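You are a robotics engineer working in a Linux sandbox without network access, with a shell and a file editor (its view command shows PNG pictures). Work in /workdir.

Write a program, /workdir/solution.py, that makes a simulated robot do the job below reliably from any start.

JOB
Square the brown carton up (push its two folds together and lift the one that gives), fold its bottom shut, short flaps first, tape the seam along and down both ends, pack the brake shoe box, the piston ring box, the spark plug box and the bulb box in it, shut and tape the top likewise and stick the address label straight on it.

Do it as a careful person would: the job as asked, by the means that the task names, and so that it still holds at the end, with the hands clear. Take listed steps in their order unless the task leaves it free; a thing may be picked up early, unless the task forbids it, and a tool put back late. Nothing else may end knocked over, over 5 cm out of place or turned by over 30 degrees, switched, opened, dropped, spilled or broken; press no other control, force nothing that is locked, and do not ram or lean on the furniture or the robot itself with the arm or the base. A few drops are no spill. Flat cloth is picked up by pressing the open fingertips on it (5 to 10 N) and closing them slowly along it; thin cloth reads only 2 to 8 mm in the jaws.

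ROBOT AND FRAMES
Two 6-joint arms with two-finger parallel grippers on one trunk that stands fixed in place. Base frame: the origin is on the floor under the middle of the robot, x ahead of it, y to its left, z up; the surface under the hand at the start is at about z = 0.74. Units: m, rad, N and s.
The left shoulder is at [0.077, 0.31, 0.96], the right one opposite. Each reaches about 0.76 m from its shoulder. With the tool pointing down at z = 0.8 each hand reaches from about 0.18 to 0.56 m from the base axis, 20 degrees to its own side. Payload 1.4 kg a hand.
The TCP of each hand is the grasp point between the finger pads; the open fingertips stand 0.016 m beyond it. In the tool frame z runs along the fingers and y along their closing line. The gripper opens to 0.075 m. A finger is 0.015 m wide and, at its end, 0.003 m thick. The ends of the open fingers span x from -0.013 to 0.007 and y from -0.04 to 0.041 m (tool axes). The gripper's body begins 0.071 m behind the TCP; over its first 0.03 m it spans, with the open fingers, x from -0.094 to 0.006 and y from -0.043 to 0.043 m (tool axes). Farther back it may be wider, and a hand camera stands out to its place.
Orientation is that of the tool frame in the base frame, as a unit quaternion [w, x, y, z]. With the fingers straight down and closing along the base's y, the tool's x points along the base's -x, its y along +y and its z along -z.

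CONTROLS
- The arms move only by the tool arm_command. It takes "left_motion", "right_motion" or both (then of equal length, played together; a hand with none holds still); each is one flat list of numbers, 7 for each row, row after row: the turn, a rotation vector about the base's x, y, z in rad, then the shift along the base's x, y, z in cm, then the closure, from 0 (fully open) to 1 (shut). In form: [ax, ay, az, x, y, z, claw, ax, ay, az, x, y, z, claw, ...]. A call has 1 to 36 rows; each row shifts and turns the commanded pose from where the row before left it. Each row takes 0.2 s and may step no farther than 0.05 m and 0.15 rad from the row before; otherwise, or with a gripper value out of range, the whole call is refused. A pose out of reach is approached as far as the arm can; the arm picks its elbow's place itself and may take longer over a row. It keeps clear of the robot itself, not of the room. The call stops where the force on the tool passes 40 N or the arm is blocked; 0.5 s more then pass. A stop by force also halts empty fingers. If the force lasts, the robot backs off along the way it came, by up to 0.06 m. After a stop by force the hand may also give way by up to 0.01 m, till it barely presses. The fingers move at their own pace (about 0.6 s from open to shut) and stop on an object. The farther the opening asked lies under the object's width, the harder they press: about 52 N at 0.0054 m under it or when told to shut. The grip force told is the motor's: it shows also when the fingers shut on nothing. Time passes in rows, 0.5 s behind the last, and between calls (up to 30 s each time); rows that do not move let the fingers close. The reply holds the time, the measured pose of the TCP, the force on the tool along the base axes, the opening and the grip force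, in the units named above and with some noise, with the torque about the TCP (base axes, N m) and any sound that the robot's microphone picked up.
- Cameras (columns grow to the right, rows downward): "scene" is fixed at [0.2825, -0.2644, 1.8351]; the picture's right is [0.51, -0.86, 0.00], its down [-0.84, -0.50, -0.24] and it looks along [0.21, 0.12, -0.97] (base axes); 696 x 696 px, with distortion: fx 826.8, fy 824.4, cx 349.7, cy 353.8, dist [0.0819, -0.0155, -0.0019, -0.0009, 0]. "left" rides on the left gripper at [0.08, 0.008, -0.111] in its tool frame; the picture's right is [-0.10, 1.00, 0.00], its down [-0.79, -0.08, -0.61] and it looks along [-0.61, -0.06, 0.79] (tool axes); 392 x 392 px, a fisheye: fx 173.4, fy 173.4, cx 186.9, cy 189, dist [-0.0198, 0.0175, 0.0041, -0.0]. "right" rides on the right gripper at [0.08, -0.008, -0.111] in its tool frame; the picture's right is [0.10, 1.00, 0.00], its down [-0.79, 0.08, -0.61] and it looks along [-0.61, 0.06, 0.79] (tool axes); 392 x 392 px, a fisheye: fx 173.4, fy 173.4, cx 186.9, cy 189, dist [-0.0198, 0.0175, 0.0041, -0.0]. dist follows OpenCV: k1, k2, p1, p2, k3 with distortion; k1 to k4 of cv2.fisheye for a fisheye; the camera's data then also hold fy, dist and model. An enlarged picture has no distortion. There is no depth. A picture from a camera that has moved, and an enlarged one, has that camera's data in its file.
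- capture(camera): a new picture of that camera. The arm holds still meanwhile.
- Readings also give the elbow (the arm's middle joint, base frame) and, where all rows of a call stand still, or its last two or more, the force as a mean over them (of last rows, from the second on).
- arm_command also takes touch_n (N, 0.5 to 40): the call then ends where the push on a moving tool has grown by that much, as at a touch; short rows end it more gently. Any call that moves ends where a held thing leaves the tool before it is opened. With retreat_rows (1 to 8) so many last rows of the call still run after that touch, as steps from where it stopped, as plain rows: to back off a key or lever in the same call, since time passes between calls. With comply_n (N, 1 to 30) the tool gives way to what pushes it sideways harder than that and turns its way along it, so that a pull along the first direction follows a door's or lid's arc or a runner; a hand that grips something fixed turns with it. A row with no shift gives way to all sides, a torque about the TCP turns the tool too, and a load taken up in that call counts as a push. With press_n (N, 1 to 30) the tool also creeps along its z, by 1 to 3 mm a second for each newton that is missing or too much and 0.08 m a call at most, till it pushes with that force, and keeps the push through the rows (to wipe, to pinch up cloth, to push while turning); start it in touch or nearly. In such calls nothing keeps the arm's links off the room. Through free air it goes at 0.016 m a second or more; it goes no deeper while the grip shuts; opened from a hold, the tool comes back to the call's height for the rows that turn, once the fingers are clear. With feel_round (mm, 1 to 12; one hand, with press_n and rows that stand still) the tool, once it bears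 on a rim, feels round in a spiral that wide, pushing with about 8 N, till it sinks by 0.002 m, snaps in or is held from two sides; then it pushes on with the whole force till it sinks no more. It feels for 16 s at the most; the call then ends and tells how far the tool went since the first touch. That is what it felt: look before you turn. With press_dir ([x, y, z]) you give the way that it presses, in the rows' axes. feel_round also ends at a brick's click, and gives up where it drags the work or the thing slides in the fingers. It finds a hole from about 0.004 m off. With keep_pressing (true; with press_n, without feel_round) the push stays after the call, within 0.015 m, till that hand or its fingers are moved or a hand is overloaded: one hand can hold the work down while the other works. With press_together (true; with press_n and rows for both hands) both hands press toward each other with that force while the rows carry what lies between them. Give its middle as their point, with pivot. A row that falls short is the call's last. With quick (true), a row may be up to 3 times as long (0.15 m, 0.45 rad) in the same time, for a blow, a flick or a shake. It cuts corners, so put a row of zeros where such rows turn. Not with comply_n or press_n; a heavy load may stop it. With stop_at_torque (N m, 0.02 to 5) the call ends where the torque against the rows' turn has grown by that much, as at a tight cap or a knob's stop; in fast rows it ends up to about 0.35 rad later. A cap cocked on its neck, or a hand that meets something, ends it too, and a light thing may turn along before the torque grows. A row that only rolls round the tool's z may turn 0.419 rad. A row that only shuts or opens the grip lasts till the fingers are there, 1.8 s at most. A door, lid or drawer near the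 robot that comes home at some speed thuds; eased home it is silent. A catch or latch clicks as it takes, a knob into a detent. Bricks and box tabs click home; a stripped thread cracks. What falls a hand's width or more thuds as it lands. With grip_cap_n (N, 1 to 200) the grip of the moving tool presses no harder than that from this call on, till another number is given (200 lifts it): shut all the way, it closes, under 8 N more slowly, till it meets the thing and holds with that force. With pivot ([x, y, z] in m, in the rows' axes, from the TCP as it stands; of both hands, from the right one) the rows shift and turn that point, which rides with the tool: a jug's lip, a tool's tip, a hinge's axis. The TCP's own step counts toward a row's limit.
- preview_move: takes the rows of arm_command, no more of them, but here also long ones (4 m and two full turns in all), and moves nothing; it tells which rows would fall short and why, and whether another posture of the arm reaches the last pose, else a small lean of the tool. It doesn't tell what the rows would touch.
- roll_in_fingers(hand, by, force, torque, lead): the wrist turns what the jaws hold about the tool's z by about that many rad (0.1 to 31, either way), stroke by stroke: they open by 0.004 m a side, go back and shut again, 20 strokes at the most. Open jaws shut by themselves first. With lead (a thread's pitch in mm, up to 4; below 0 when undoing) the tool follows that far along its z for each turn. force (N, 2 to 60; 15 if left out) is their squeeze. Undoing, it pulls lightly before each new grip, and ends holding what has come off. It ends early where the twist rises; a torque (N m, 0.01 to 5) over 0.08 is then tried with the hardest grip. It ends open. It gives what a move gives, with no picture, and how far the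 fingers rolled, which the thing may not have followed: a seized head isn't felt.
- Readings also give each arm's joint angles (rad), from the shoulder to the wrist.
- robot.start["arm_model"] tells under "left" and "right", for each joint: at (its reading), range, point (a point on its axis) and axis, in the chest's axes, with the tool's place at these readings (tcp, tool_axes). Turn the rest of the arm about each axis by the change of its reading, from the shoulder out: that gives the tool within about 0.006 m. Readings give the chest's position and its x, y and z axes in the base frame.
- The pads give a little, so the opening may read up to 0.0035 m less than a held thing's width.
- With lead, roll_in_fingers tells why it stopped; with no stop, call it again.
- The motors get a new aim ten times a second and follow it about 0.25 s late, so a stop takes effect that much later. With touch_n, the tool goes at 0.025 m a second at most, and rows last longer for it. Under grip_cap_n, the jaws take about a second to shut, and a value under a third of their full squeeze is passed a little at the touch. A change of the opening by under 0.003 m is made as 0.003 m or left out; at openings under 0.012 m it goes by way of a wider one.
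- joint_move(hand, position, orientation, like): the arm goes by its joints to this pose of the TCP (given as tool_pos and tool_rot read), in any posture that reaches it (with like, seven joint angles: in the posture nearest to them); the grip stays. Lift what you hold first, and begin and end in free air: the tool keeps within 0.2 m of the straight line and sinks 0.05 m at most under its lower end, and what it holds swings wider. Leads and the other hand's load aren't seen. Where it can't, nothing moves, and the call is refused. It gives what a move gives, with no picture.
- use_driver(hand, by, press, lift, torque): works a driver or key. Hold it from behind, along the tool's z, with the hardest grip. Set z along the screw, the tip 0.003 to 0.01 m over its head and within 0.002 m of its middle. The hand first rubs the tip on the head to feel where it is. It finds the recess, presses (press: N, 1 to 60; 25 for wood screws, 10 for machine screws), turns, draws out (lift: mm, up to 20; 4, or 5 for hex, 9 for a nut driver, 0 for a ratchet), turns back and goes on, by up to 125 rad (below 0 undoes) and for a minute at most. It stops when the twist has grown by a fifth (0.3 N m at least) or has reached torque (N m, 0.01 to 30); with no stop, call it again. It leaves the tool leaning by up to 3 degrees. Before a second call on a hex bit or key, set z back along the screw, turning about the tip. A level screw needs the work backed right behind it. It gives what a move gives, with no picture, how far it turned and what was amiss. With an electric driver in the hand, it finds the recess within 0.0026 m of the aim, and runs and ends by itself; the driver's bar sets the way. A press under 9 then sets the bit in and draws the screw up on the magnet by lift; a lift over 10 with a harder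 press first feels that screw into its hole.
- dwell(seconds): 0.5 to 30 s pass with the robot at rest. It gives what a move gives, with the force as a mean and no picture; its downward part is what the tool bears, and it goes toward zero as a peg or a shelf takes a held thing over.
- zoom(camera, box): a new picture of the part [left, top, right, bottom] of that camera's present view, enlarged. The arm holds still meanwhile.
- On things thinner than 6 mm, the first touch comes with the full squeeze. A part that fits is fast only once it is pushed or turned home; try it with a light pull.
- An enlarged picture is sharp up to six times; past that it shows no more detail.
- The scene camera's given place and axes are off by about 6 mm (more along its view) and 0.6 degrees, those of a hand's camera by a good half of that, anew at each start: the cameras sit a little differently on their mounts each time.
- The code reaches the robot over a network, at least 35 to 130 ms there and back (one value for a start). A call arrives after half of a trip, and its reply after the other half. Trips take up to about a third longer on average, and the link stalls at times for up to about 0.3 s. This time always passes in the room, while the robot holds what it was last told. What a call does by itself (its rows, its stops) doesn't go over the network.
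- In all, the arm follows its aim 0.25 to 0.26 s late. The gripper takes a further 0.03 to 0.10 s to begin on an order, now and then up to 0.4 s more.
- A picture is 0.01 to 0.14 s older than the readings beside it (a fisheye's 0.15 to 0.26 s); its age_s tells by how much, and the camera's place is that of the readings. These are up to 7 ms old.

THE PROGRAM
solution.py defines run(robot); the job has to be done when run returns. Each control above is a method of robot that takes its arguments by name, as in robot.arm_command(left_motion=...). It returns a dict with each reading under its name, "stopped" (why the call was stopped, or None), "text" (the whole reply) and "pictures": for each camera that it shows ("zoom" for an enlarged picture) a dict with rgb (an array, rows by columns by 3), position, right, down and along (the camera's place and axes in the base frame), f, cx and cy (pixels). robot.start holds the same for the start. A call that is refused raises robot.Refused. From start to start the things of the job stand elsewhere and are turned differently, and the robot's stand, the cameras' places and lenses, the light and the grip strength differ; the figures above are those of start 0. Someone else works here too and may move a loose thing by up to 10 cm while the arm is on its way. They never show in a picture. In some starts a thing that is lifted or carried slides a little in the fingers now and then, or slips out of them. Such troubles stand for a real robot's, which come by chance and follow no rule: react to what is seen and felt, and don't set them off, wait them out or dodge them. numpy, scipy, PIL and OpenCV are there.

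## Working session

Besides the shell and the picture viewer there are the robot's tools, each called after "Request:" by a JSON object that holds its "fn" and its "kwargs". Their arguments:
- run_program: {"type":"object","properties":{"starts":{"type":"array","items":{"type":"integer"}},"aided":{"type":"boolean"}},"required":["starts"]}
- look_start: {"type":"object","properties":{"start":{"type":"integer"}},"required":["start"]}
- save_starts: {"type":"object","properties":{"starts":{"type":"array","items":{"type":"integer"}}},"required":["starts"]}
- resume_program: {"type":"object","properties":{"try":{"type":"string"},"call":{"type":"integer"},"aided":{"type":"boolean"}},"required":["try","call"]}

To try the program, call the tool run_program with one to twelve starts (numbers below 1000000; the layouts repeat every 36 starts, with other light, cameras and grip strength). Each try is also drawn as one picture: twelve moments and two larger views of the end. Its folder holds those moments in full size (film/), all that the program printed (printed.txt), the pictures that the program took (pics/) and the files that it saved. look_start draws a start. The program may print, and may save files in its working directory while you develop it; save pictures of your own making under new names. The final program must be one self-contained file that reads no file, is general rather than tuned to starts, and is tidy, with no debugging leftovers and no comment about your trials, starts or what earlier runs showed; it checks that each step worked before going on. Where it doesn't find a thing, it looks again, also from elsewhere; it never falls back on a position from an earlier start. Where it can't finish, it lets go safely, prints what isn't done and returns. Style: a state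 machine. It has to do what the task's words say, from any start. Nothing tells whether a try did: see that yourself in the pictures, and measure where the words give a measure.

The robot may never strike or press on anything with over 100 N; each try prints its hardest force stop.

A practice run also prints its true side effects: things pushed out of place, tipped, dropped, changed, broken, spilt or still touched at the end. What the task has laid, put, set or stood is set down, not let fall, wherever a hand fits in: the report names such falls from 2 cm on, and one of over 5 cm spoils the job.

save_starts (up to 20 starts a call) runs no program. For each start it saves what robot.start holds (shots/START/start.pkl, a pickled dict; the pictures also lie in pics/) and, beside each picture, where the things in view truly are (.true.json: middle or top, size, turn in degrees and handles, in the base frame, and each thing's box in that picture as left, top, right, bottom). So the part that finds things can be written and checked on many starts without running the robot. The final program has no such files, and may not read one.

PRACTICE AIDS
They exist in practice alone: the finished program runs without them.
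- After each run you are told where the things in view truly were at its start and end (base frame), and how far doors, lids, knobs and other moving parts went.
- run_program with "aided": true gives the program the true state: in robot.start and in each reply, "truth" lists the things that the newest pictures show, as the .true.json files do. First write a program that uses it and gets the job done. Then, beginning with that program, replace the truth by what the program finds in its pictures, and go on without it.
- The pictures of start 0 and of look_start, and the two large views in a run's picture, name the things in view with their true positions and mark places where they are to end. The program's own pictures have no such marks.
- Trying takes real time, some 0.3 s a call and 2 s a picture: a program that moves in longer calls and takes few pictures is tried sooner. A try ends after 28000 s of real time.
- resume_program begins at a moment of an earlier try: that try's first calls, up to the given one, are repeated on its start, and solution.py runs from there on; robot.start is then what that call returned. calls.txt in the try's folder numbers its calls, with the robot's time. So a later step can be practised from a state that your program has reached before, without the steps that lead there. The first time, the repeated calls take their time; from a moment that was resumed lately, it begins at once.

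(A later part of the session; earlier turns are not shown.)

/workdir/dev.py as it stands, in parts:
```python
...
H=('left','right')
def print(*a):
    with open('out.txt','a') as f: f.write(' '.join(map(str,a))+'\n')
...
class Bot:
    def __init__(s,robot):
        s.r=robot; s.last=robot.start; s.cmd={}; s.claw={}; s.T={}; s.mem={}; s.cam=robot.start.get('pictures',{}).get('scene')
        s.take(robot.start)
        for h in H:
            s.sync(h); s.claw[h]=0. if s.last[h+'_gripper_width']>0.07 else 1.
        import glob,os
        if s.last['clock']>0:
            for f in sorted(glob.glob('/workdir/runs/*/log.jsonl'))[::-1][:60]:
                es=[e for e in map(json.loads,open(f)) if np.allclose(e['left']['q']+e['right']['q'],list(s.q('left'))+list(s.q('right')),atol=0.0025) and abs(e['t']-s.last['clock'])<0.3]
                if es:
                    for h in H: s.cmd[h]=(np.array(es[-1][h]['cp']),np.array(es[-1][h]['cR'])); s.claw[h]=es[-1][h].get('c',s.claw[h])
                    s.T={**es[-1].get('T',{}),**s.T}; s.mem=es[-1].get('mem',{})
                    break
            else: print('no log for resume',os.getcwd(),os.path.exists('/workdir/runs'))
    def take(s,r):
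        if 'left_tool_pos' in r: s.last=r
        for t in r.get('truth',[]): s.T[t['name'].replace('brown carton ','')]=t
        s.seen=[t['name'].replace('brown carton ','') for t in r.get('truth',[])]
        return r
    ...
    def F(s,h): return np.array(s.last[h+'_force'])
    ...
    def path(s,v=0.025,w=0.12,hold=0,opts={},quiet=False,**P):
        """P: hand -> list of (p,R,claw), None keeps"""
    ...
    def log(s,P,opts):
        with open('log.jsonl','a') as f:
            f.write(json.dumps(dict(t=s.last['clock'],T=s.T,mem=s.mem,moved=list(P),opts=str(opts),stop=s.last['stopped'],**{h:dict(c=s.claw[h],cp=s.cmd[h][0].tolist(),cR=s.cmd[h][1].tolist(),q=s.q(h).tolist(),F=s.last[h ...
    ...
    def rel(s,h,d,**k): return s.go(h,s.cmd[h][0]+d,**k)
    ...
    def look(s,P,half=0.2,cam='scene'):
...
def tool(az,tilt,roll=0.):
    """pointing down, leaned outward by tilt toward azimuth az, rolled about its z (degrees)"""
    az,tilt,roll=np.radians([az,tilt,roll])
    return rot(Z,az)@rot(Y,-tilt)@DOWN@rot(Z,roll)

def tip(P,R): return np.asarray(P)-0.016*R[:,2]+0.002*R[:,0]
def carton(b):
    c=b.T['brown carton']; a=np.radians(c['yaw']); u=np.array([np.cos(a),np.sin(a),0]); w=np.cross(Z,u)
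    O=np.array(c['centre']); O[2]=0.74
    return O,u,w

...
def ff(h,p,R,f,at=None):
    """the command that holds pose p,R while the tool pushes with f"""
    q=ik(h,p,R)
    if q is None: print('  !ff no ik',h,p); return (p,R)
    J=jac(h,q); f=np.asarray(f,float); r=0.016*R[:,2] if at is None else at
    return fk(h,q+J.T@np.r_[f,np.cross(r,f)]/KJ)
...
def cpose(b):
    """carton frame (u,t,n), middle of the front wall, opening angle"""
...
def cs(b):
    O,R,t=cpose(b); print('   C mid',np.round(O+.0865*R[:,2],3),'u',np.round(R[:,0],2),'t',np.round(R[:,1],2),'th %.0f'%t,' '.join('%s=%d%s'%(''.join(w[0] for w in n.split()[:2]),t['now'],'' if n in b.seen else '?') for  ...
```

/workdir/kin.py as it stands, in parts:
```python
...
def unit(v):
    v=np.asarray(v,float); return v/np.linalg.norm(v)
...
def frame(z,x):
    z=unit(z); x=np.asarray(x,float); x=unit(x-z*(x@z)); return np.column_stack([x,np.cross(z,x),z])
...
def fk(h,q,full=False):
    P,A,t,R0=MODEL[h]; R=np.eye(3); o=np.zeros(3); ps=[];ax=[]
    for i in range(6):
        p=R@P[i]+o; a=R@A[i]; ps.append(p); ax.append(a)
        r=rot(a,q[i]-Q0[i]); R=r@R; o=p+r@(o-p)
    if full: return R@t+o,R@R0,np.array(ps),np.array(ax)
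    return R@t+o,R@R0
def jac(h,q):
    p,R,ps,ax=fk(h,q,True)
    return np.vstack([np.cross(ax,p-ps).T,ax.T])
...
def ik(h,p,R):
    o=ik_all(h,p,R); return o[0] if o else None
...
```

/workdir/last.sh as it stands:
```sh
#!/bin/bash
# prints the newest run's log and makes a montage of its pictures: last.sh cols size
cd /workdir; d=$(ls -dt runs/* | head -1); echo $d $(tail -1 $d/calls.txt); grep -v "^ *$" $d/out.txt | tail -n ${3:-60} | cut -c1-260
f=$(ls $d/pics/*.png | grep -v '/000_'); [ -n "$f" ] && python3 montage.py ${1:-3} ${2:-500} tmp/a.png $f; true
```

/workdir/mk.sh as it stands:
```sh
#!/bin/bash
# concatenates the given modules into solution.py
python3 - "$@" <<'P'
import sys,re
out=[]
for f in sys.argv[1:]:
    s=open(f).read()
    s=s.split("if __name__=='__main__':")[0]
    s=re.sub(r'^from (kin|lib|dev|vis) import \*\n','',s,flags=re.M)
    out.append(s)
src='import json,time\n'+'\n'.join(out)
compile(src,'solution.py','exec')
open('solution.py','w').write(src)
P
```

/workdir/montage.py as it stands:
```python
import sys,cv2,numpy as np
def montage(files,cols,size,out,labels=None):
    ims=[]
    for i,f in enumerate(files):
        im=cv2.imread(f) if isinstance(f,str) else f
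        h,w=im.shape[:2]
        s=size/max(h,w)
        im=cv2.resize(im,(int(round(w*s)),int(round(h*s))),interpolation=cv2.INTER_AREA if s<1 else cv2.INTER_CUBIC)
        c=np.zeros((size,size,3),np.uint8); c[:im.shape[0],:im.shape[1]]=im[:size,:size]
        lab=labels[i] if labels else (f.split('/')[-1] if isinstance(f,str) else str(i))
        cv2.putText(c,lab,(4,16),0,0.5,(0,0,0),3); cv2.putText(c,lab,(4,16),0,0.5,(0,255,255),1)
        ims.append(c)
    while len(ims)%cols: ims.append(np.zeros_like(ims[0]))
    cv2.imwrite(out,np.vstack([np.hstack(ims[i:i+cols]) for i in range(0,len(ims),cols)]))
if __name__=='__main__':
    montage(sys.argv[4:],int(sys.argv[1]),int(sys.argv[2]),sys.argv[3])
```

Request:
{"fn": "run_program", "kwargs": {"starts": [20], "aided": true}}

```text
start 20: the program ran to its end; ended at 33 s after 22 calls; force stops 1, the hardest at 40 N; side effects: spares carton left is still touched; spares carton right is still touched; picture: runs/018_start20/film.png
truly, at the start (base frame, m): brown carton middle [0.45, -0.165, 0.742], turned -90.0 degrees; brake shoe box middle [0.313, 0.063, 0.758], turned -77.0 degrees; brown carton inside top [0.405, -0.165, 0.828], turned -90.0 degrees; piston ring box middle [0.407, 0.212, 0.75], turned 168.0 degrees; spark plug box middle [0.509, 0.239, 0.752], turned 155.0 degrees; bulb box middle [0.638, -0.043, 0.759], turned 2.0 degrees; address label middle [0.635, 0.15, 0.815], turned -90.0 degrees; brown carton front bottom flap middle [0.356, -0.165, 0.742], turned to 0.0 degrees (shut 90.0, open 0.0); brown carton left bottom flap middle [0.36, -0.13, 0.749], turned to 0.0 degrees (shut 90.0, open 0.0); brown carton left wall middle [0.45, -0.13, 0.749], turned to 2.0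 degrees (shut 90.0, open 0.0); brown carton back bottom flap middle [0.356, -0.335, 0.752], turned to 0.0 degrees (shut 90.0, open 0.0); brown carton back wall middle [0.45, -0.335, 0.752], turned to 178.0 degrees (shut 90.0, open 0.0); brown carton left top flap middle [0.54, -0.13, 0.749], turned to 0.0 degrees (shut 90.0, open 0.0); brown carton front top flap middle [0.544, -0.165, 0.742], turned to 0.0 degrees (shut 90.0, open 0.0); brown carton back top flap middle [0.544, -0.335, 0.752], turned to 0.0 degrees (shut 90.0, open 0.0); label feeder middle [0.661, 0.15, 0.777], turned -90.0 degrees
truly, at the end (base frame, m): brake shoe box middle [0.313, 0.063, 0.758], turned -77.0 degrees; brown carton inside top [0.408, -0.075, 0.884], turned -91.0 degrees; piston ring box middle [0.407, 0.212, 0.75], turned 168.0 degrees; spark plug box middle [0.509, 0.239, 0.752], turned 155.0 degrees; bulb box middle [0.638, -0.043, 0.759], turned 2.0 degrees; address label middle [0.635, 0.15, 0.815], turned -90.0 degrees; brown carton left wall middle [0.453, -0.097, 0.799], turned to 2.0 degrees (shut 90.0, open 0.0); brown carton right wall middle [0.45, -0.288, 0.945], turned to 2.0 degrees (shut 90.0, open 0.0); brown carton left bottom flap middle [0.363, -0.096, 0.799], turned to 0.0 degrees (shut 90.0, open 0.0); brown carton right bottom flap middle [0.36, -0.287, 0.945], turned to -0.0 degrees (shut 90.0, open 0.0); brown carton back wall middle [0.451, -0.256, 0.929], turned to 178.0 degrees (shut 90.0, open 0.0); brown carton right top flap middle [0.54, -0.289, 0.945], turned to -0.0 degrees (shut 90.0, open 0.0); brown carton left top flap middle [0.542, -0.098, 0.799], turned to 0.0 degrees (shut 90.0, open 0.0); brown carton front bottom flap middle [0.358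, -0.128, 0.816], turned to 0.0 degrees (shut 90.0, open 0.0); brown carton back bottom flap middle [0.357, -0.255, 0.929], turned to 0.0 degrees (shut 90.0, open 0.0); brown carton back top flap middle [0.545, -0.257, 0.929], turned to 0.0 degrees (shut 90.0, open 0.0)
truly, parts that move: brown carton front bottom flap turns from 90 (shut) to 0 (open) degrees: 0 at the start, 0 to 0 on the way, 0 at the end; brown carton left bottom flap turns from 90 (shut) to 0 (open) degrees: 0 at the start, 0 to 0 on the way, 0 at the end; brown carton left wall turns from 90 (shut) to 0 (open) degrees: 2 at the start, 2 to 2 on the way, 2 at the end; brown carton back bottom flap turns from 90 (shut) to 0 (open) degrees: 0 at the start, 0 to 0 on the way, 0 at the end; brown carton back wall turns from 90 (shut) to 0 (open) degrees: 178 at the start, 178 to 178 on the way, 178 at the end; brown carton left top flap turns from 90 (shut) to 0 (open) degrees: 0 at the start, 0 to 0 on the way, 0 at the end; brown carton front top flap turns from 90 (shut) to 0 (open) degrees: 0 at the start, 0 to 0 on the way, 0 at the end; brown carton back top flap turns from 90 (shut) to 0 (open) degrees: 0 at the start, 0 to 0 on the way, 0 at the end
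```

```bash
cd /workdir; ./last.sh 2 500
```

```text
runs/018_start20 22 32.6 s zoom
2.3 | l [0.438 0.004 0.867] e[-7 13 -6] r[5 2 1] F[0 0 1] w0.0
3.7 | r [ 0.432 -0.496  0.872] e[-12  -8  -1] r[-1  3 -3] F[-6  4 -1] w0.0
5.5 | l [ 0.45  -0.009  0.782] e[4 0 9] r[ 1 -1  0] F[0 0 1] w0.0 | r [ 0.444 -0.494  0.784] e[ 0 -6 11] r[-1  0 -1] F[ 1 -2  2] w0.0
  settled [('l', array([-2,  1, -4])), ('r', array([ 0,  0, -3]))]
8.9 | l [ 0.439 -0.007  0.752] e[-2  2 13] r[1 0 0] F[-4  3  4] w0.0 | r [ 0.446 -0.489  0.76 ] e[ 2 -8 19] r[-1  0 -1] F[ 0 -2  7] w0.0
-0.0005691321823313618 0.0060826423343561635
  STOP stopped in row 4 (left hand): the force on the tool passed its limit at 40 N (the readings 
10.5 | l [ 0.436 -0.029  0.755] e[0 0 0] r[0 0 0] F[-1  0  0] w0.0 | r [ 0.444 -0.478  0.76 ] e[0 0 0] r[0 0 0] F[-2  2  1] w0.0
   C mid [ 0.45  -0.165  0.829] u [ 0. -1.  0.] t [1. 0. 0.] th 2 
12.8 | l [ 0.434 -0.035  0.758] e[ 3 35 -7] r[5 2 2] F[-4 11  4] w0.0 | r [ 0.44  -0.454  0.762] e[ 18 -61   0] r[-11  -6   0] F[  2 -13   4] w0.0
   C mid [ 0.45  -0.163  0.829] u [-0. -1. -0.] t [ 1. -0. -0.] th 2 
14.6 | l [ 0.432 -0.037  0.759] e[  9  68 -32] r[11  3  6] F[-3 17  2] w0.0 | r [ 0.439 -0.449  0.76 ] e[  31 -104  -16] r[-20 -12   0] F[  1 -22   4] w0.0
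   C mid [ 0.45  -0.162  0.829] u [ 0. -1. -0.] t [ 1.  0. -0.] th 2 
15.8 | l [ 0.432 -0.037  0.758] e[ 10  71 -35] r[12  3  6] F[-3 21  5] w0.0 | r [ 0.442 -0.448  0.769] e[  32 -108  -40] r[-22 -13   1] F[  0 -22  -2] w0.0
   C mid [ 0.45  -0.159  0.831] u [ 0.01 -1.    0.02] t [ 1.    0.01 -0.  ] th 2 
17.0 | l [ 0.434 -0.034  0.757] e[  6  46 -15] r[10  2  4] F[-1 12  6] w0.0 | r [ 0.445 -0.446  0.801] e[ 25 -81 -26] r[-16 -10   0] F[  0 -15  -1] w0.0
   C mid [ 0.451 -0.151  0.84 ] u [ 0.01 -0.99  0.1 ] t [1.   0.01 0.  ] th 2 
18.2 | l [ 0.435 -0.031  0.755] e[ 5 26 -1] r[6 2 2] F[0 7 6] w0.0 | r [ 0.448 -0.442  0.83 ] e[ 20 -61 -18] r[-11  -7   0] F[  0 -11   0] w0.0
   C mid [ 0.452 -0.143  0.848] u [ 0.02 -0.98  0.17] t [1.   0.02 0.  ] th 2 
19.5 | l [ 0.437 -0.028  0.752] e[ 4 14  8] r[2 2 1] F[1 6 5] w0.0 | r [ 0.451 -0.427  0.877] e[ 20 -56  -2] r[-9 -6  0] F[  4 -12   2] w0.0
   C mid [ 0.453 -0.128  0.86 ] u [ 0.03 -0.96  0.29] t [ 1.    0.03 -0.  ] th 2 
20.9 | l [ 0.439 -0.024  0.751] e[ 5 13 12] r[1 1 0] F[-1  7  6] w0.0 | r [ 0.459 -0.409  0.91 ] e[ 26 -64   5] r[-11  -7  -2] F[  4 -14   4] w0.0
   C mid [ 0.456 -0.112  0.867] u [ 0.05 -0.92  0.38] t [ 1.    0.05 -0.  ] th 2 
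22.3 | l [ 0.439 -0.021  0.75 ] e[ 4 14 13] r[0 2 0] F[0 8 7] w0.0 | r [ 0.472 -0.387  0.94 ] e[ 37 -80  18] r[-14 -10  -3] F[  4 -16   8] w0.0
   C mid [ 0.458 -0.097  0.873] u [ 0.08 -0.88  0.46] t [ 1.   0.1 -0. ] th 2 
23.7 | l [ 0.439 -0.017  0.75 ] e[ 3 15 13] r[0 2 0] F[-2  9  8] w0.0 | r [ 0.488 -0.361  0.969] e[ 52 -95  41] r[-17 -15  -5] F[  4 -18  11] w0.0
   C mid [ 0.46  -0.081  0.879] u [ 0.13 -0.83  0.54] t [0.99 0.15 0.  ] th 2 
24.9 | l [ 0.438 -0.014  0.749] e[ 3 18 13] r[0 3 1] F[-3 11  7] w0.0 | r [ 0.501 -0.348  0.978] e[  65 -111   54] r[-20 -18  -8] F[  4 -22  12] w0.0
   C mid [ 0.461 -0.073  0.881] u [ 0.16 -0.81  0.57] t [ 0.98  0.2  -0.  ] th 2 
26.9 | r [ 0.442 -0.352  1.007] e[  6 -15   3] r[-4 -3 -1] F[-4 -1 -2] w0.0
   C mid [ 0.453 -0.074  0.884] u [-0.   -0.79  0.62] t [ 1. -0.  0.] th 2 
   C mid [ 0.453 -0.075  0.884] u [-0.01 -0.78  0.62] t [ 1.   -0.01 -0.  ] th 2 
```

View /workdir/tmp/a.png

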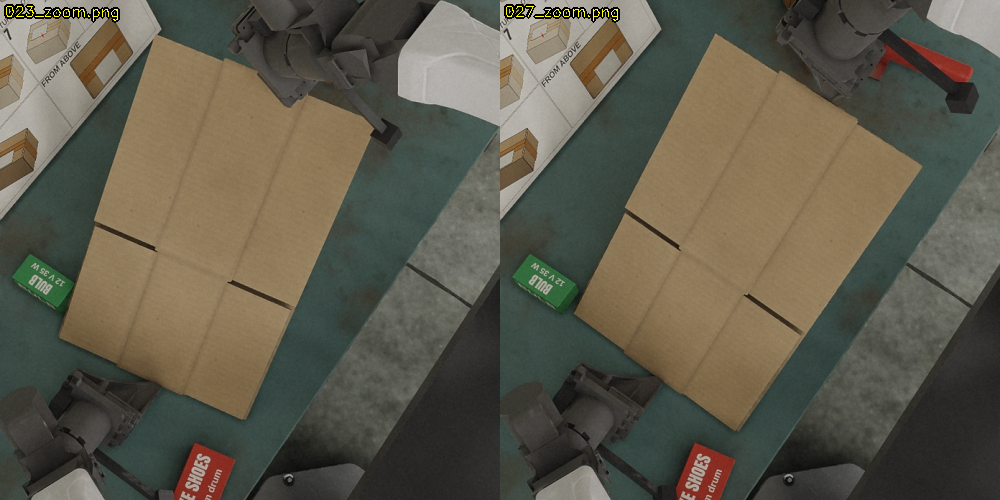

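```bash
cd /workdir; cat runs/018_start20/calls.txt | sed -n 7,12p; cat > exp.py <<'E'
from dev import *
@guard
def run(b):
    O,u,w=carton(b)
    A=O-0.122*u; B=O+0.12*u; C=B+0.172*u
    RL=lambda a: frame(-Z+0.2*w+np.tan(np.radians(a))*u,-w); RR=lambda a: frame(-Z-np.tan(np.radians(a))*u+0.3*w,-w)
    zl,zr=0.0,0.004
    def pose(th,f):
        t=np.radians(th); c=B+0.175*(np.cos(t)*u+np.sin(t)*Z)+zr*Z; d=unit(A-c); l=RL(np.interp(th,[10,50],[35,58])); r=RR(np.interp(th,[30,90],[25,5]))
        return dict(left=[ff('left',tip(A-0.003*u+zl*Z,l),l,f*u*0.9-3*Z)],right=[ff('right',tip(c,r),r,f*d-(2*Z if th<1 else 0))])
    for f in (15,22,25,28,31,34,37,40):
        b.path(**pose(14,f),v=0.012,w=0.08,hold=1); cs(b)
        if cpose(b)[2]>6: break
    else: return
    b.look(O+0.08*u,0.35)
    for th,f in ((25,20),(35,14),(45,10),(60,8),(75,7),(90,6),(100,6)):
        b.path(**pose(th,f),v=0.012,w=0.08); cs(b)
    b.look(O+0.08*u,0.35)
    b.rel('right',0.1*u+0.08*Z); cs(b); b.take(b.r.dwell(seconds=5)); cs(b)
    b.look(O+0.08*u,0.35)
E
./mk.sh kin.py dev.py exp.py
```

```text
7 8.9 s arm_command
8 10.5 s arm_command
9 12.8 s arm_command
10 14.6 s arm_command
11 15.8 s arm_command
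12 17.0 s arm_command
```

Request:
{"fn": "resume_program", "kwargs": {"try": "018_start20", "call": 9, "aided": true}}

```text
start 20: the program ran to its end; ended at 23 s after 8 calls; force stops 1, the hardest at 40 N; side effects: none; picture: runs/019_start20/film.png
truly, at the start (base frame, m): brown carton middle [0.45, -0.165, 0.742], turned -90.0 degrees; brake shoe box middle [0.313, 0.063, 0.758], turned -77.0 degrees; brown carton inside top [0.405, -0.165, 0.828], turned -90.0 degrees; piston ring box middle [0.407, 0.212, 0.75], turned 168.0 degrees; spark plug box middle [0.509, 0.239, 0.752], turned 155.0 degrees; bulb box middle [0.638, -0.043, 0.759], turned 2.0 degrees; address label middle [0.635, 0.15, 0.815], turned -90.0 degrees; brown carton front bottom flap middle [0.356, -0.165, 0.742], turned to 0.0 degrees (shut 90.0, open 0.0); brown carton left bottom flap middle [0.36, -0.13, 0.749], turned to 0.0 degrees (shut 90.0, open 0.0); brown carton left wall middle [0.45, -0.13, 0.749], turned to 2.0 degrees (shut 90.0, open 0.0); brown carton back bottom flap middle [0.356, -0.335, 0.752], turned to 0.0 degrees (shut 90.0, open 0.0); brown carton back wall middle [0.45, -0.335, 0.752], turned to 178.0 degrees (shut 90.0, open 0.0); brown carton left top flap middle [0.54, -0.13, 0.749], turned to 0.0 degrees (shut 90.0, open 0.0); brown carton front top flap middle [0.544, -0.165, 0.742], turned to 0.0 degrees (shut 90.0, open 0.0); brown carton back top flap middle [0.544, -0.335, 0.752], turned to 0.0 degrees (shut 90.0, open 0.0); label feeder middle [0.661, 0.15, 0.777], turned -90.0 degrees
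truly, at the end (base frame, m): brown carton middle [0.452, -0.16, 0.748], turned -89.0 degrees; brake shoe box middle [0.313, 0.063, 0.758], turned -77.0 degrees; brown carton inside top [0.407, -0.156, 0.835], turned -89.0 degrees; piston ring box middle [0.407, 0.212, 0.75], turned 168.0 degrees; spark plug box middle [0.509, 0.239, 0.752], turned 155.0 degrees; bulb box middle [0.638, -0.043, 0.759], turned 2.0 degrees; address label middle [0.635, 0.15, 0.815], turned -90.0 degrees; brown carton right wall middle [0.454, -0.365, 0.763], turned to 2.0 degrees (shut 90.0, open 0.0); brown carton left wall middle [0.452, -0.125, 0.753], turned to 2.0 degrees (shut 90.0, open 0.0); brown carton left bottom flap middle [0.362, -0.126, 0.753], turned to 0.0 degrees (shut 90.0, open 0.0); brown carton right bottom flap middle [0.364, -0.366, 0.763], turned to -0.0 degrees (shut 90.0, open 0.0); brown carton back wall middle [0.454, -0.33, 0.768], turned to 178.0 degrees (shut 90.0, open 0.0); brown carton left top flap middle [0.542, -0.124, 0.753], turned to 0.0 degrees (shut 90.0, open 0.0); red tape gun middle [0.484, -0.596, 0.769], turned 10.0 degrees; brown carton front bottom flap middle [0.358, -0.161, 0.748], turned to 0.0 degrees (shut 90.0, open 0.0); brown carton back bottom flap middle [0.36, -0.33, 0.768], turned to 0.0 degrees (shut 90.0, open 0.0)
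truly, parts that move: brown carton front bottom flap turns from 90 (shut) to 0 (open) degrees: 0 at the start, 0 to 0 on the way, 0 at the end; brown carton left bottom flap turns from 90 (shut) to 0 (open) degrees: 0 at the start, 0 to 0 on the way, 0 at the end; brown carton left wall turns from 90 (shut) to 0 (open) degrees: 2 at the start, 2 to 2 on the way, 2 at the end; brown carton back bottom flap turns from 90 (shut) to 0 (open) degrees: 0 at the start, 0 to 0 on the way, 0 at the end; brown carton back wall turns from 90 (shut) to 0 (open) degrees: 178 at the start, 178 to 178 on the way, 178 at the end; brown carton left top flap turns from 90 (shut) to 0 (open) degrees: 0 at the start, 0 to 0 on the way, 0 at the end; brown carton front top flap turns from 90 (shut) to 0 (open) degrees: 0 at the start, 0 to 0 on the way, 0 at the end; brown carton back top flap turns from 90 (shut) to 0 (open) degrees: 0 at the start, 0 to 0 on the way, 0 at the end
```

```bash
cd /workdir; ./last.sh 4 400
```

```text
runs/019_start20 17 23.2 s arm_command
14.4 | l [ 0.435 -0.035  0.758] e[  3  40 -16] r[8 2 3] F[1 8 4] w0.0 | r [ 0.444 -0.451  0.783] e[ 18 -63 -22] r[-12  -7   0] F[  1 -13  -2] w0.0
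   C mid [ 0.452 -0.157  0.835] u [ 0.01 -1.    0.05] t [1.   0.01 0.  ] th 2 
15.8 | l [ 0.434 -0.036  0.758] e[  8  62 -34] r[12  3  6] F[ 0 14  5] w0.0 | r [ 0.444 -0.449  0.784] e[ 27 -91 -28] r[-18 -11   0] F[  3 -19  -2] w0.0
   C mid [ 0.452 -0.157  0.835] u [ 0.01 -1.    0.05] t [ 1.    0.01 -0.  ] th 2 
17.1 | l [ 0.434 -0.037  0.759] e[ 11  71 -41] r[14  4  7] F[ 0 17  5] w0.0 | r [ 0.444 -0.448  0.785] e[  31 -102  -30] r[-20 -12   0] F[  2 -22   0] w0.0
   C mid [ 0.452 -0.156  0.835] u [ 0.01 -1.    0.06] t [ 1.    0.01 -0.  ] th 2 
18.3 | l [ 0.434 -0.037  0.759] e[ 15  80 -49] r[16  4  8] F[ 0 19  4] w0.0 | r [ 0.444 -0.447  0.785] e[  35 -113  -34] r[-23 -14   1] F[  1 -22  -1] w0.0
   C mid [ 0.452 -0.156  0.835] u [ 0.01 -1.    0.06] t [ 1.    0.01 -0.  ] th 2 
19.5 | l [ 0.433 -0.038  0.76 ] e[ 19  88 -57] r[18  4  9] F[-1 22  4] w0.0 | r [ 0.444 -0.446  0.785] e[  39 -124  -38] r[-25 -16   1] F[  2 -25   0] w0.0
   C mid [ 0.452 -0.155  0.835] u [ 0.01 -1.    0.06] t [1.   0.01 0.  ] th 2 
20.7 | l [ 0.433 -0.038  0.76 ] e[ 23  97 -65] r[19  5 11] F[ 0 25  4] w0.0 | r [ 0.444 -0.445  0.785] e[  42 -134  -42] r[-27 -17   1] F[  1 -27  -1] w0.0
   C mid [ 0.452 -0.155  0.835] u [ 0.01 -1.    0.06] t [1.   0.01 0.  ] th 2 
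22.0 | l [ 0.433 -0.039  0.76 ] e[ 27 104 -73] r[21  5 12] F[-1 27  4] w0.0 | r [ 0.442 -0.444  0.784] e[  44 -143  -48] r[-29 -19   2] F[  2 -30   0] w0.0
   C mid [ 0.452 -0.155  0.835] u [ 0.01 -1.    0.06] t [1.   0.01 0.  ] th 2 
23.2 | l [ 0.432 -0.04   0.761] e[ 32 112 -81] r[23  5 13] F[ 0 30  4] w0.0 | r [ 0.443 -0.443  0.784] e[  48 -152  -52] r[-32 -21   3] F[  0 -32   0] w0.0
   C mid [ 0.452 -0.155  0.835] u [ 0.01 -1.    0.06] t [ 1.    0.01 -0.  ] th 2 ls: cannot access 'runs/019_start20/pics/*.png': No such file or directory
```

View /workdir/tmp/a.png

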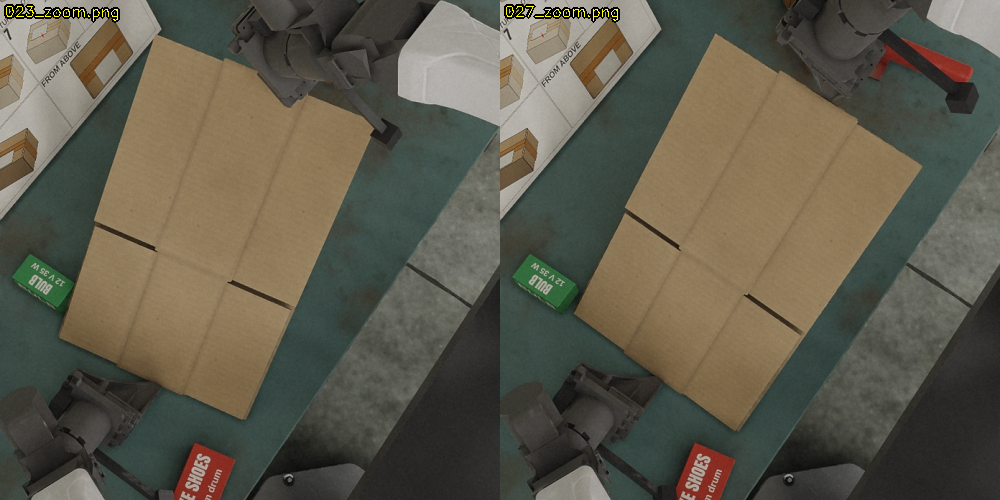

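```bash
cd /workdir; cat > exp.py <<'E'
from dev import *
@guard
def run(b):
    O,u,w=carton(b)
    A=O-0.122*u; B=O+0.12*u; C=B+0.172*u
    RL=lambda a: frame(-Z+0.1*w+np.tan(np.radians(a))*u,-w); RR=lambda a: frame(-Z-np.tan(np.radians(a))*u+0.2*w,-w)
    zl,zr=0.0,0.002
    def pose(th,f,al,ar):
        t=np.radians(th); c=B+0.175*(np.cos(t)*u+np.sin(t)*Z)+zr*Z; d=unit(A-c); l=RL(al); r=RR(ar)
        return dict(left=[ff('left',tip(A-0.003*u+zl*Z,l),l,f*u*0.95-5*Z)],right=[ff('right',tip(c,r),r,f*d-(2*Z if th<1 else 0))])
    def go(*a):
        b.path(**pose(*a),v=0.012,w=0.08,hold=1,quiet=True)
        print(a,[(np.round(b.pose(h)[0],3),round(np.degrees(np.arctan2(b.pose(h)[1][:,2]@u,-b.pose(h)[1][2,2]))),np.round(b.F(h))) for h in H],np.round(b.T['brown carton']['centre'],3),b.T['left wall']['now'],b.T['back wall']['now'])
    go(0,8,20,10)
    for al,ar in ((20,10),(20,0),(20,-10),(20,-20),(10,-20),(0,-20),(0,-10),(0,0),(-10,0),(-10,-10)):
        go(14,18,al,ar)
        if cpose(b)[2]>6: break
    else: return
    b.look(O+0.08*u,0.35)
    for th,f in ((25,20),(35,14),(45,10),(60,8),(75,7),(90,6),(100,6)):
        go(th,f,np.interp(th,[14,60],[al,58]),np.interp(th,[14,60],[ar,0]))
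    b.look(O+0.08*u,0.35)
    b.rel('right',0.1*u+0.04*Z); cs(b); b.take(b.r.dwell(seconds=5)); cs(b)
    b.look(O+0.08*u,0.35)
E
./mk.sh kin.py dev.py exp.py
```

```text
(no output)
```

Request:
{"fn": "resume_program", "kwargs": {"try": "018_start20", "call": 9, "aided": true}}

```text
start 20: the program ran to its end; ended at 28 s after 11 calls; force stops 0; side effects: spares carton left is still touched; picture: runs/020_start20/film.png
truly, at the start (base frame, m): brown carton middle [0.45, -0.165, 0.742], turned -90.0 degrees; brake shoe box middle [0.313, 0.063, 0.758], turned -77.0 degrees; brown carton inside top [0.405, -0.165, 0.828], turned -90.0 degrees; piston ring box middle [0.407, 0.212, 0.75], turned 168.0 degrees; spark plug box middle [0.509, 0.239, 0.752], turned 155.0 degrees; bulb box middle [0.638, -0.043, 0.759], turned 2.0 degrees; address label middle [0.635, 0.15, 0.815], turned -90.0 degrees; brown carton front bottom flap middle [0.356, -0.165, 0.742], turned to 0.0 degrees (shut 90.0, open 0.0); brown carton left bottom flap middle [0.36, -0.13, 0.749], turned to 0.0 degrees (shut 90.0, open 0.0); brown carton left wall middle [0.45, -0.13, 0.749], turned to 2.0 degrees (shut 90.0, open 0.0); brown carton back bottom flap middle [0.356, -0.335, 0.752], turned to 0.0 degrees (shut 90.0, open 0.0); brown carton back wall middle [0.45, -0.335, 0.752], turned to 178.0 degrees (shut 90.0, open 0.0); brown carton left top flap middle [0.54, -0.13, 0.749], turned to 0.0 degrees (shut 90.0, open 0.0); brown carton front top flap middle [0.544, -0.165, 0.742], turned to 0.0 degrees (shut 90.0, open 0.0); brown carton back top flap middle [0.544, -0.335, 0.752], turned to 0.0 degrees (shut 90.0, open 0.0); label feeder middle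 [0.661, 0.15, 0.777], turned -90.0 degrees
truly, at the end (base frame, m): brown carton middle [0.451, -0.109, 0.742], turned -91.0 degrees; brake shoe box middle [0.312, 0.069, 0.758], turned -78.0 degrees; brown carton inside top [0.406, -0.108, 0.828], turned -91.0 degrees; piston ring box middle [0.407, 0.212, 0.75], turned 168.0 degrees; spark plug box middle [0.509, 0.239, 0.752], turned 155.0 degrees; bulb box middle [0.638, -0.043, 0.759], turned 2.0 degrees; address label middle [0.635, 0.15, 0.815], turned -90.0 degrees; brown carton left wall middle [0.452, -0.074, 0.749], turned to 2.0 degrees (shut 90.0, open 0.0); brown carton front bottom flap middle [0.357, -0.107, 0.742], turned to 0.1 degrees (shut 90.0, open 0.0); brown carton left bottom flap middle [0.362, -0.072, 0.749], turned to 0.0 degrees (shut 90.0, open 0.0); brown carton right bottom flap middle [0.357, -0.312, 0.745], turned to -0.0 degrees (shut 90.0, open 0.0); brown carton back wall middle [0.447, -0.279, 0.752], turned to 178.0 degrees (shut 90.0, open 0.0); brown carton front top flap middle [0.545, -0.111, 0.742], turned to 0.1 degrees (shut 90.0, open 0.0); brown carton left top flap middle [0.542, -0.076, 0.749], turned to 0.0 degrees (shut 90.0, open 0.0); brown carton back bottom flap middle [0.354, -0.277, 0.752], turned to 0.0 degrees (shut 90.0, open 0.0); brown carton back top flap middle [0.541, -0.281, 0.752], turned to 0.0 degrees (shut 90.0, open 0.0)
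truly, parts that move: brown carton front bottom flap turns from 90 (shut) to 0 (open) degrees: 0 at the start, 0 to 0.1 on the way, 0.1 at the end; brown carton left bottom flap turns from 90 (shut) to 0 (open) degrees: 0 at the start, 0 to 0 on the way, 0 at the end; brown carton left wall turns from 90 (shut) to 0 (open) degrees: 2 at the start, 2 to 2 on the way, 2 at the end; brown carton back bottom flap turns from 90 (shut) to 0 (open) degrees: 0 at the start, 0 to 0 on the way, 0 at the end; brown carton back wall turns from 90 (shut) to 0 (open) degrees: 178 at the start, 178 to 178 on the way, 178 at the end; brown carton left top flap turns from 90 (shut) to 0 (open) degrees: 0 at the start, 0 to 0 on the way, 0 at the end; brown carton front top flap turns from 90 (shut) to 0 (open) degrees: 0 at the start, 0 to 0.1 on the way, 0.1 at the end; brown carton back top flap turns from 90 (shut) to 0 (open) degrees: 0 at the start, 0 to 0 on the way, 0 at the end
```

```bash
cd /workdir; sed -i 's/^def print(\*a):/def print(*a):\n    a=[str(x).replace("array","").replace("np.float64","") for x in a]/' dev.py; ./last.sh 4 400 | sed 's/array//g'
```

```text
runs/020_start20 20 28.2 s arm_command
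(0, 8, 20, 10) [(([ 0.444, -0.06 ,  0.763]), 26, ([-5.,  3.,  2.])), (([ 0.442, -0.436,  0.758]), -16, ([ 3., -4.,  6.]))] [ 0.452 -0.145  0.742] 2.0 178.0
(14, 18, 20, 10) [(([ 0.432, -0.09 ,  0.776]), 30, ([-5.,  4.,  0.])), (([ 0.422, -0.378,  0.787]), -26, ([ 4., -2., -2.]))] [ 0.451 -0.109  0.742] 2.0 178.0
(14, 18, 20, 0) [(([ 0.433, -0.091,  0.776]), 30, ([-5.,  4.,  1.])), (([ 0.419, -0.369,  0.784]), -18, ([ 5., -2., -2.]))] [ 0.451 -0.109  0.742] 2.0 178.0
(14, 18, 20, -10) [(([ 0.433, -0.091,  0.777]), 30, ([-5.,  4.,  1.])), (([ 0.423, -0.371,  0.776]), -7, ([ 5., -2., -2.]))] [ 0.451 -0.109  0.742] 2.0 178.0
(14, 18, 20, -20) [(([ 0.433, -0.092,  0.777]), 31, ([-4.,  3.,  1.])), (([ 0.429, -0.373,  0.769]), 4, ([ 6., -2., -2.]))] [ 0.451 -0.109  0.742] 2.0 178.0
(14, 18, 10, -20) [(([ 0.437, -0.118,  0.785]), 26, ([-6.,  6.,  1.])), (([ 0.43 , -0.374,  0.769]), 4, ([ 5., -1., -1.]))] [ 0.451 -0.109  0.742] 2.0 178.0
(14, 18, 0, -20) [(([ 0.439, -0.13 ,  0.779]), 18, ([-7.,  7.,  1.])), (([ 0.43 , -0.374,  0.769]), 4, ([ 5., -1., -1.]))] [ 0.451 -0.109  0.742] 2.0 178.0
(14, 18, 0, -10) [(([ 0.437, -0.128,  0.778]), 17, ([-7.,  7.,  2.])), (([ 0.421, -0.369,  0.773]), -5, ([-0.,  1., -2.]))] [ 0.451 -0.109  0.742] 2.0 178.0
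(14, 18, 0, 0) [(([ 0.437, -0.128,  0.778]), 17, ([-7.,  8.,  0.])), (([ 0.423, -0.37 ,  0.794]), -15, ([-5.,  3.,  1.]))] [ 0.451 -0.109  0.742] 2.0 178.0
  !ff no ik left [ 0.4464 -0.0407  0.7555]
  !unreachable left 8 of 9 [ 0.4379 -0.1084  0.7665] None
  STOP  ["left hand out of reach, approached as far as the arm can: row 3 (row 3: the arm can't take that pose from this posture; short by 0"]
(14, 18, -10, 0) [(([ 0.442, -0.111,  0.78 ]), 11, ([-3.,  2.,  1.])), (([ 0.423, -0.369,  0.795]), -15, ([-5.,  3.,  0.]))] [ 0.451 -0.109  0.742] 2.0 178.0
  !ff no ik left [ 0.4464 -0.0407  0.7555]
  !unreachable left 8 of 8 [ 0.4425 -0.101   0.7761] None
  STOP  ["left hand out of reach, approached as far as the arm can: row 1 (row 1: the arm can't take that pose from this posture; short by 0"]
(14, 18, -10, -10) [(([ 0.438, -0.104,  0.769]), 10, ([ 1., -2.,  3.])), (([ 0.423, -0.369,  0.794]), -15, ([-2.,  1.,  1.]))] [ 0.451 -0.109  0.742] 2.0 178.0ls: cannot access 'runs/020_start20/pics/*.png': No such file or directory
```

```bash
cd /workdir; cat > stiff.py <<'E'
import json,glob
from kin import *
D=[];Tq=[];dirs=[];info=[]
for f in sorted(glob.glob('runs/*/log.jsonl')):
    prev={}
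    for e in map(json.loads,open(f)):
        for h in ('left','right'):
            d=e[h]; q=np.array(d['q']); qc=ik(h,np.array(d['cp']),np.array(d['cR']))
            if qc is None or e['stop'] or 'press' in e['opts'] or f.split('/')[1][:3] in('011','012'): prev[h]=q; continue
            if h in e['moved'] and h in prev and np.abs(qc-q).max()>1e-4:
                D.append(qc-q); Tq.append(-jac(h,q).T@np.r_[d['F'],d['M']]); dirs.append(q-prev[h]); info.append((f,h,e['t']))
            prev[h]=q
D=np.array(D);Tq=np.array(Tq);dirs=np.array(dirs); print(len(D))
import matplotlib; matplotlib.use('Agg'); import matplotlib.pyplot as P
fig,ax=P.subplots(2,6,figsize=(18,6))
for j in range(6):
    ax[0,j].plot(D[:,j],Tq[:,j],'.'); ax[0,j].grid()
    ax[1,j].plot(dirs[:,j],D[:,j],'.'); ax[1,j].set_ylim(-.05,.05); ax[1,j].set_xlim(-.3,.3); ax[1,j].grid()
    print(j,np.polyfit(D[:,j],Tq[:,j],1))
P.tight_layout(); P.savefig('tmp/a.png',dpi=85)
E
python3 stiff.py
```

```text
221Traceback (most recent call last):
  File "/workdir/stiff.py", line 14, in <module>
    import matplotlib; matplotlib.use('Agg'); import matplotlib.pyplot as P
    ^^^^^^^^^^^^^^^^^
ModuleNotFoundError: No module named 'matplotlib'
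```

View /workdir/tmp/a.png

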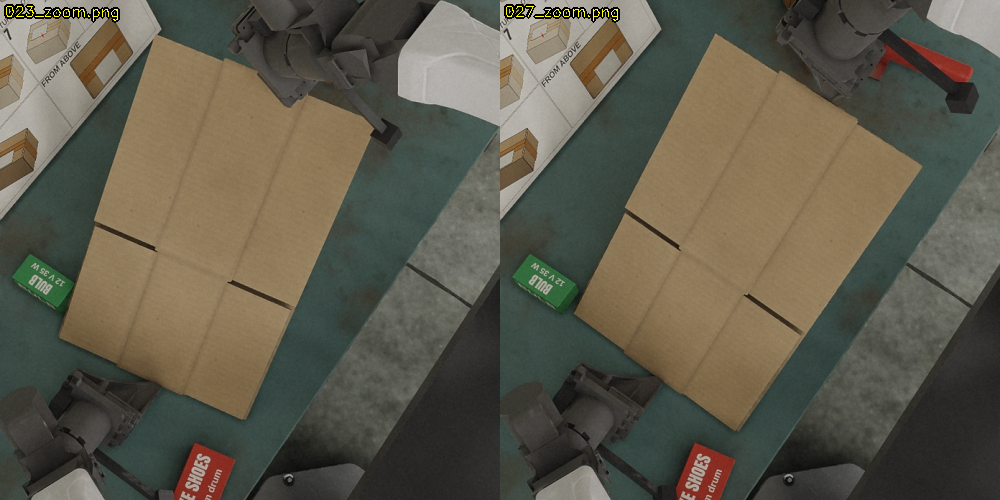

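```bash
cd /workdir; cat > plot.py <<'E'
import cv2,numpy as np
def plot(x,y,S=300,xl=None,yl=None,t=''):
    im=np.full((S,S,3),255,np.uint8); x=np.array(x);y=np.array(y)
    xl=xl or (x.min(),x.max()); yl=yl or (y.min(),y.max())
    f=lambda a,b:(int((a-xl[0])/(xl[1]-xl[0])*(S-10)+5),int(S-5-(b-yl[0])/(yl[1]-yl[0])*(S-10)))
    cv2.line(im,f(xl[0],0),f(xl[1],0),(200,200,200));cv2.line(im,f(0,yl[0]),f(0,yl[1]),(200,200,200)); cv2.rectangle(im,(0,0),(S-1,S-1),(0,0,0))
    for a,b in zip(x,y): cv2.circle(im,f(a,b),1,(200,0,0),-1)
    cv2.putText(im,'%s x%.2f..%.2f y%.3f..%.3f'%(t,*xl,*yl),(4,12),0,0.4,(0,0,0)); return im
E
sed -i '/^import matplotlib/,$d' stiff.py; cat >> stiff.py <<'E'
from plot import *
cv2.imwrite('tmp/a.png',np.vstack([np.hstack([plot(D[:,j],Tq[:,j],250) for j in range(6)]),np.hstack([plot(dirs[:,j],D[:,j],250,(-.3,.3),(-.05,.05)) for j in range(6)])]))
for j in range(6): print(j,np.polyfit(D[:,j],Tq[:,j],1))
E
python3 stiff.py
```

```text
221
0 [68.8617  0.1788]
1 [35.541   0.4635]
2 [63.7333  0.2329]
3 [10.8502 -0.0045]
4 [10.9108  0.0359]
5 [ 8.0719 -0.0053]
```

View /workdir/tmp/a.png

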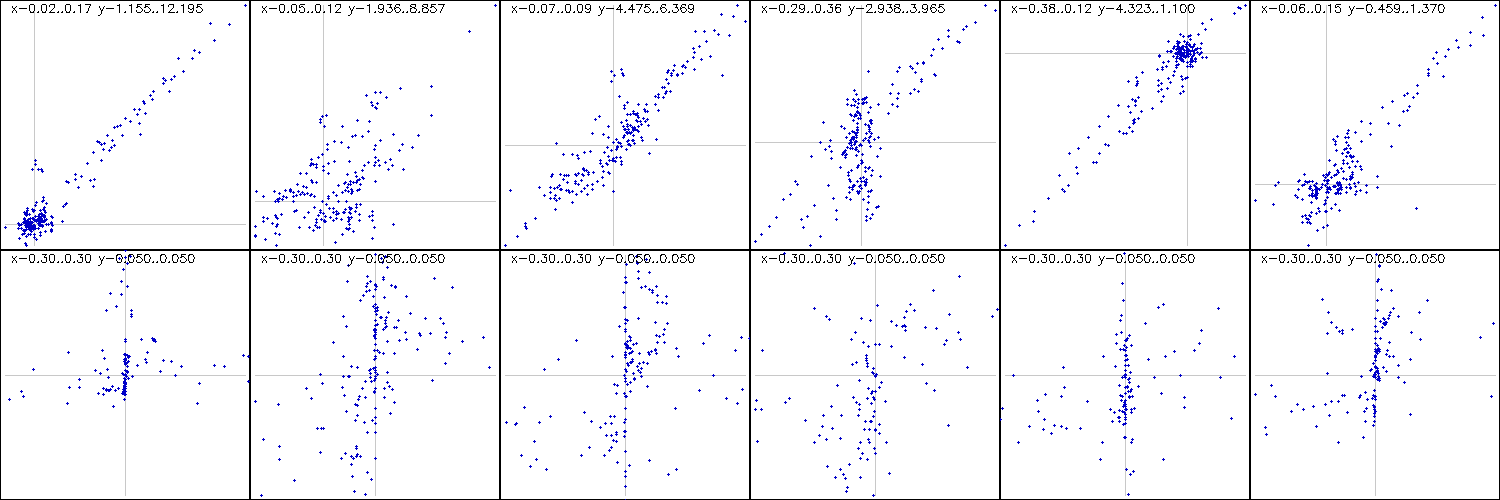

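```bash
cd /workdir; sed -i 's/^KJ=.*/KJ=np.array([80,80,80,10,10,10.])/' dev.py; cat > exp.py <<'E'
from dev import *
@guard
def run(b):
    for h,s in (('left',1),('right',-1)):
      for p,R in (([0.42,0.25*s,0.88],tool(0,25)),([0.55,0.25*s,0.95],tool(0,60))):
        q0=ik(h,p,R); b.go(h,p,R,quiet=True)
        for amp in (0.1,):
          E=[]
          for k in (1,0,-1,0,1,0):
            q=q0+k*amp*np.array([1,1,-1,1,1,1]); b.go(h,*fk(h,q),v=0.01,w=0.04,quiet=True); e0=q-b.q(h)
            b.take(b.r.dwell(seconds=1)); E.append((e0,q-b.q(h)))
          E=np.array(E)*1000; up=E[[3,4]].mean(0); dn=E[[1,2,5]].mean(0)
          print(h,'lag',np.round((up-dn)[0]/2),'db',np.round((up-dn)[1]/2),'bias',np.round((up+dn)[1]/2),'sd',np.round(E[[1,2,5],1].std(0)))
E
./mk.sh kin.py dev.py exp.py
```

```text
(no output)
```

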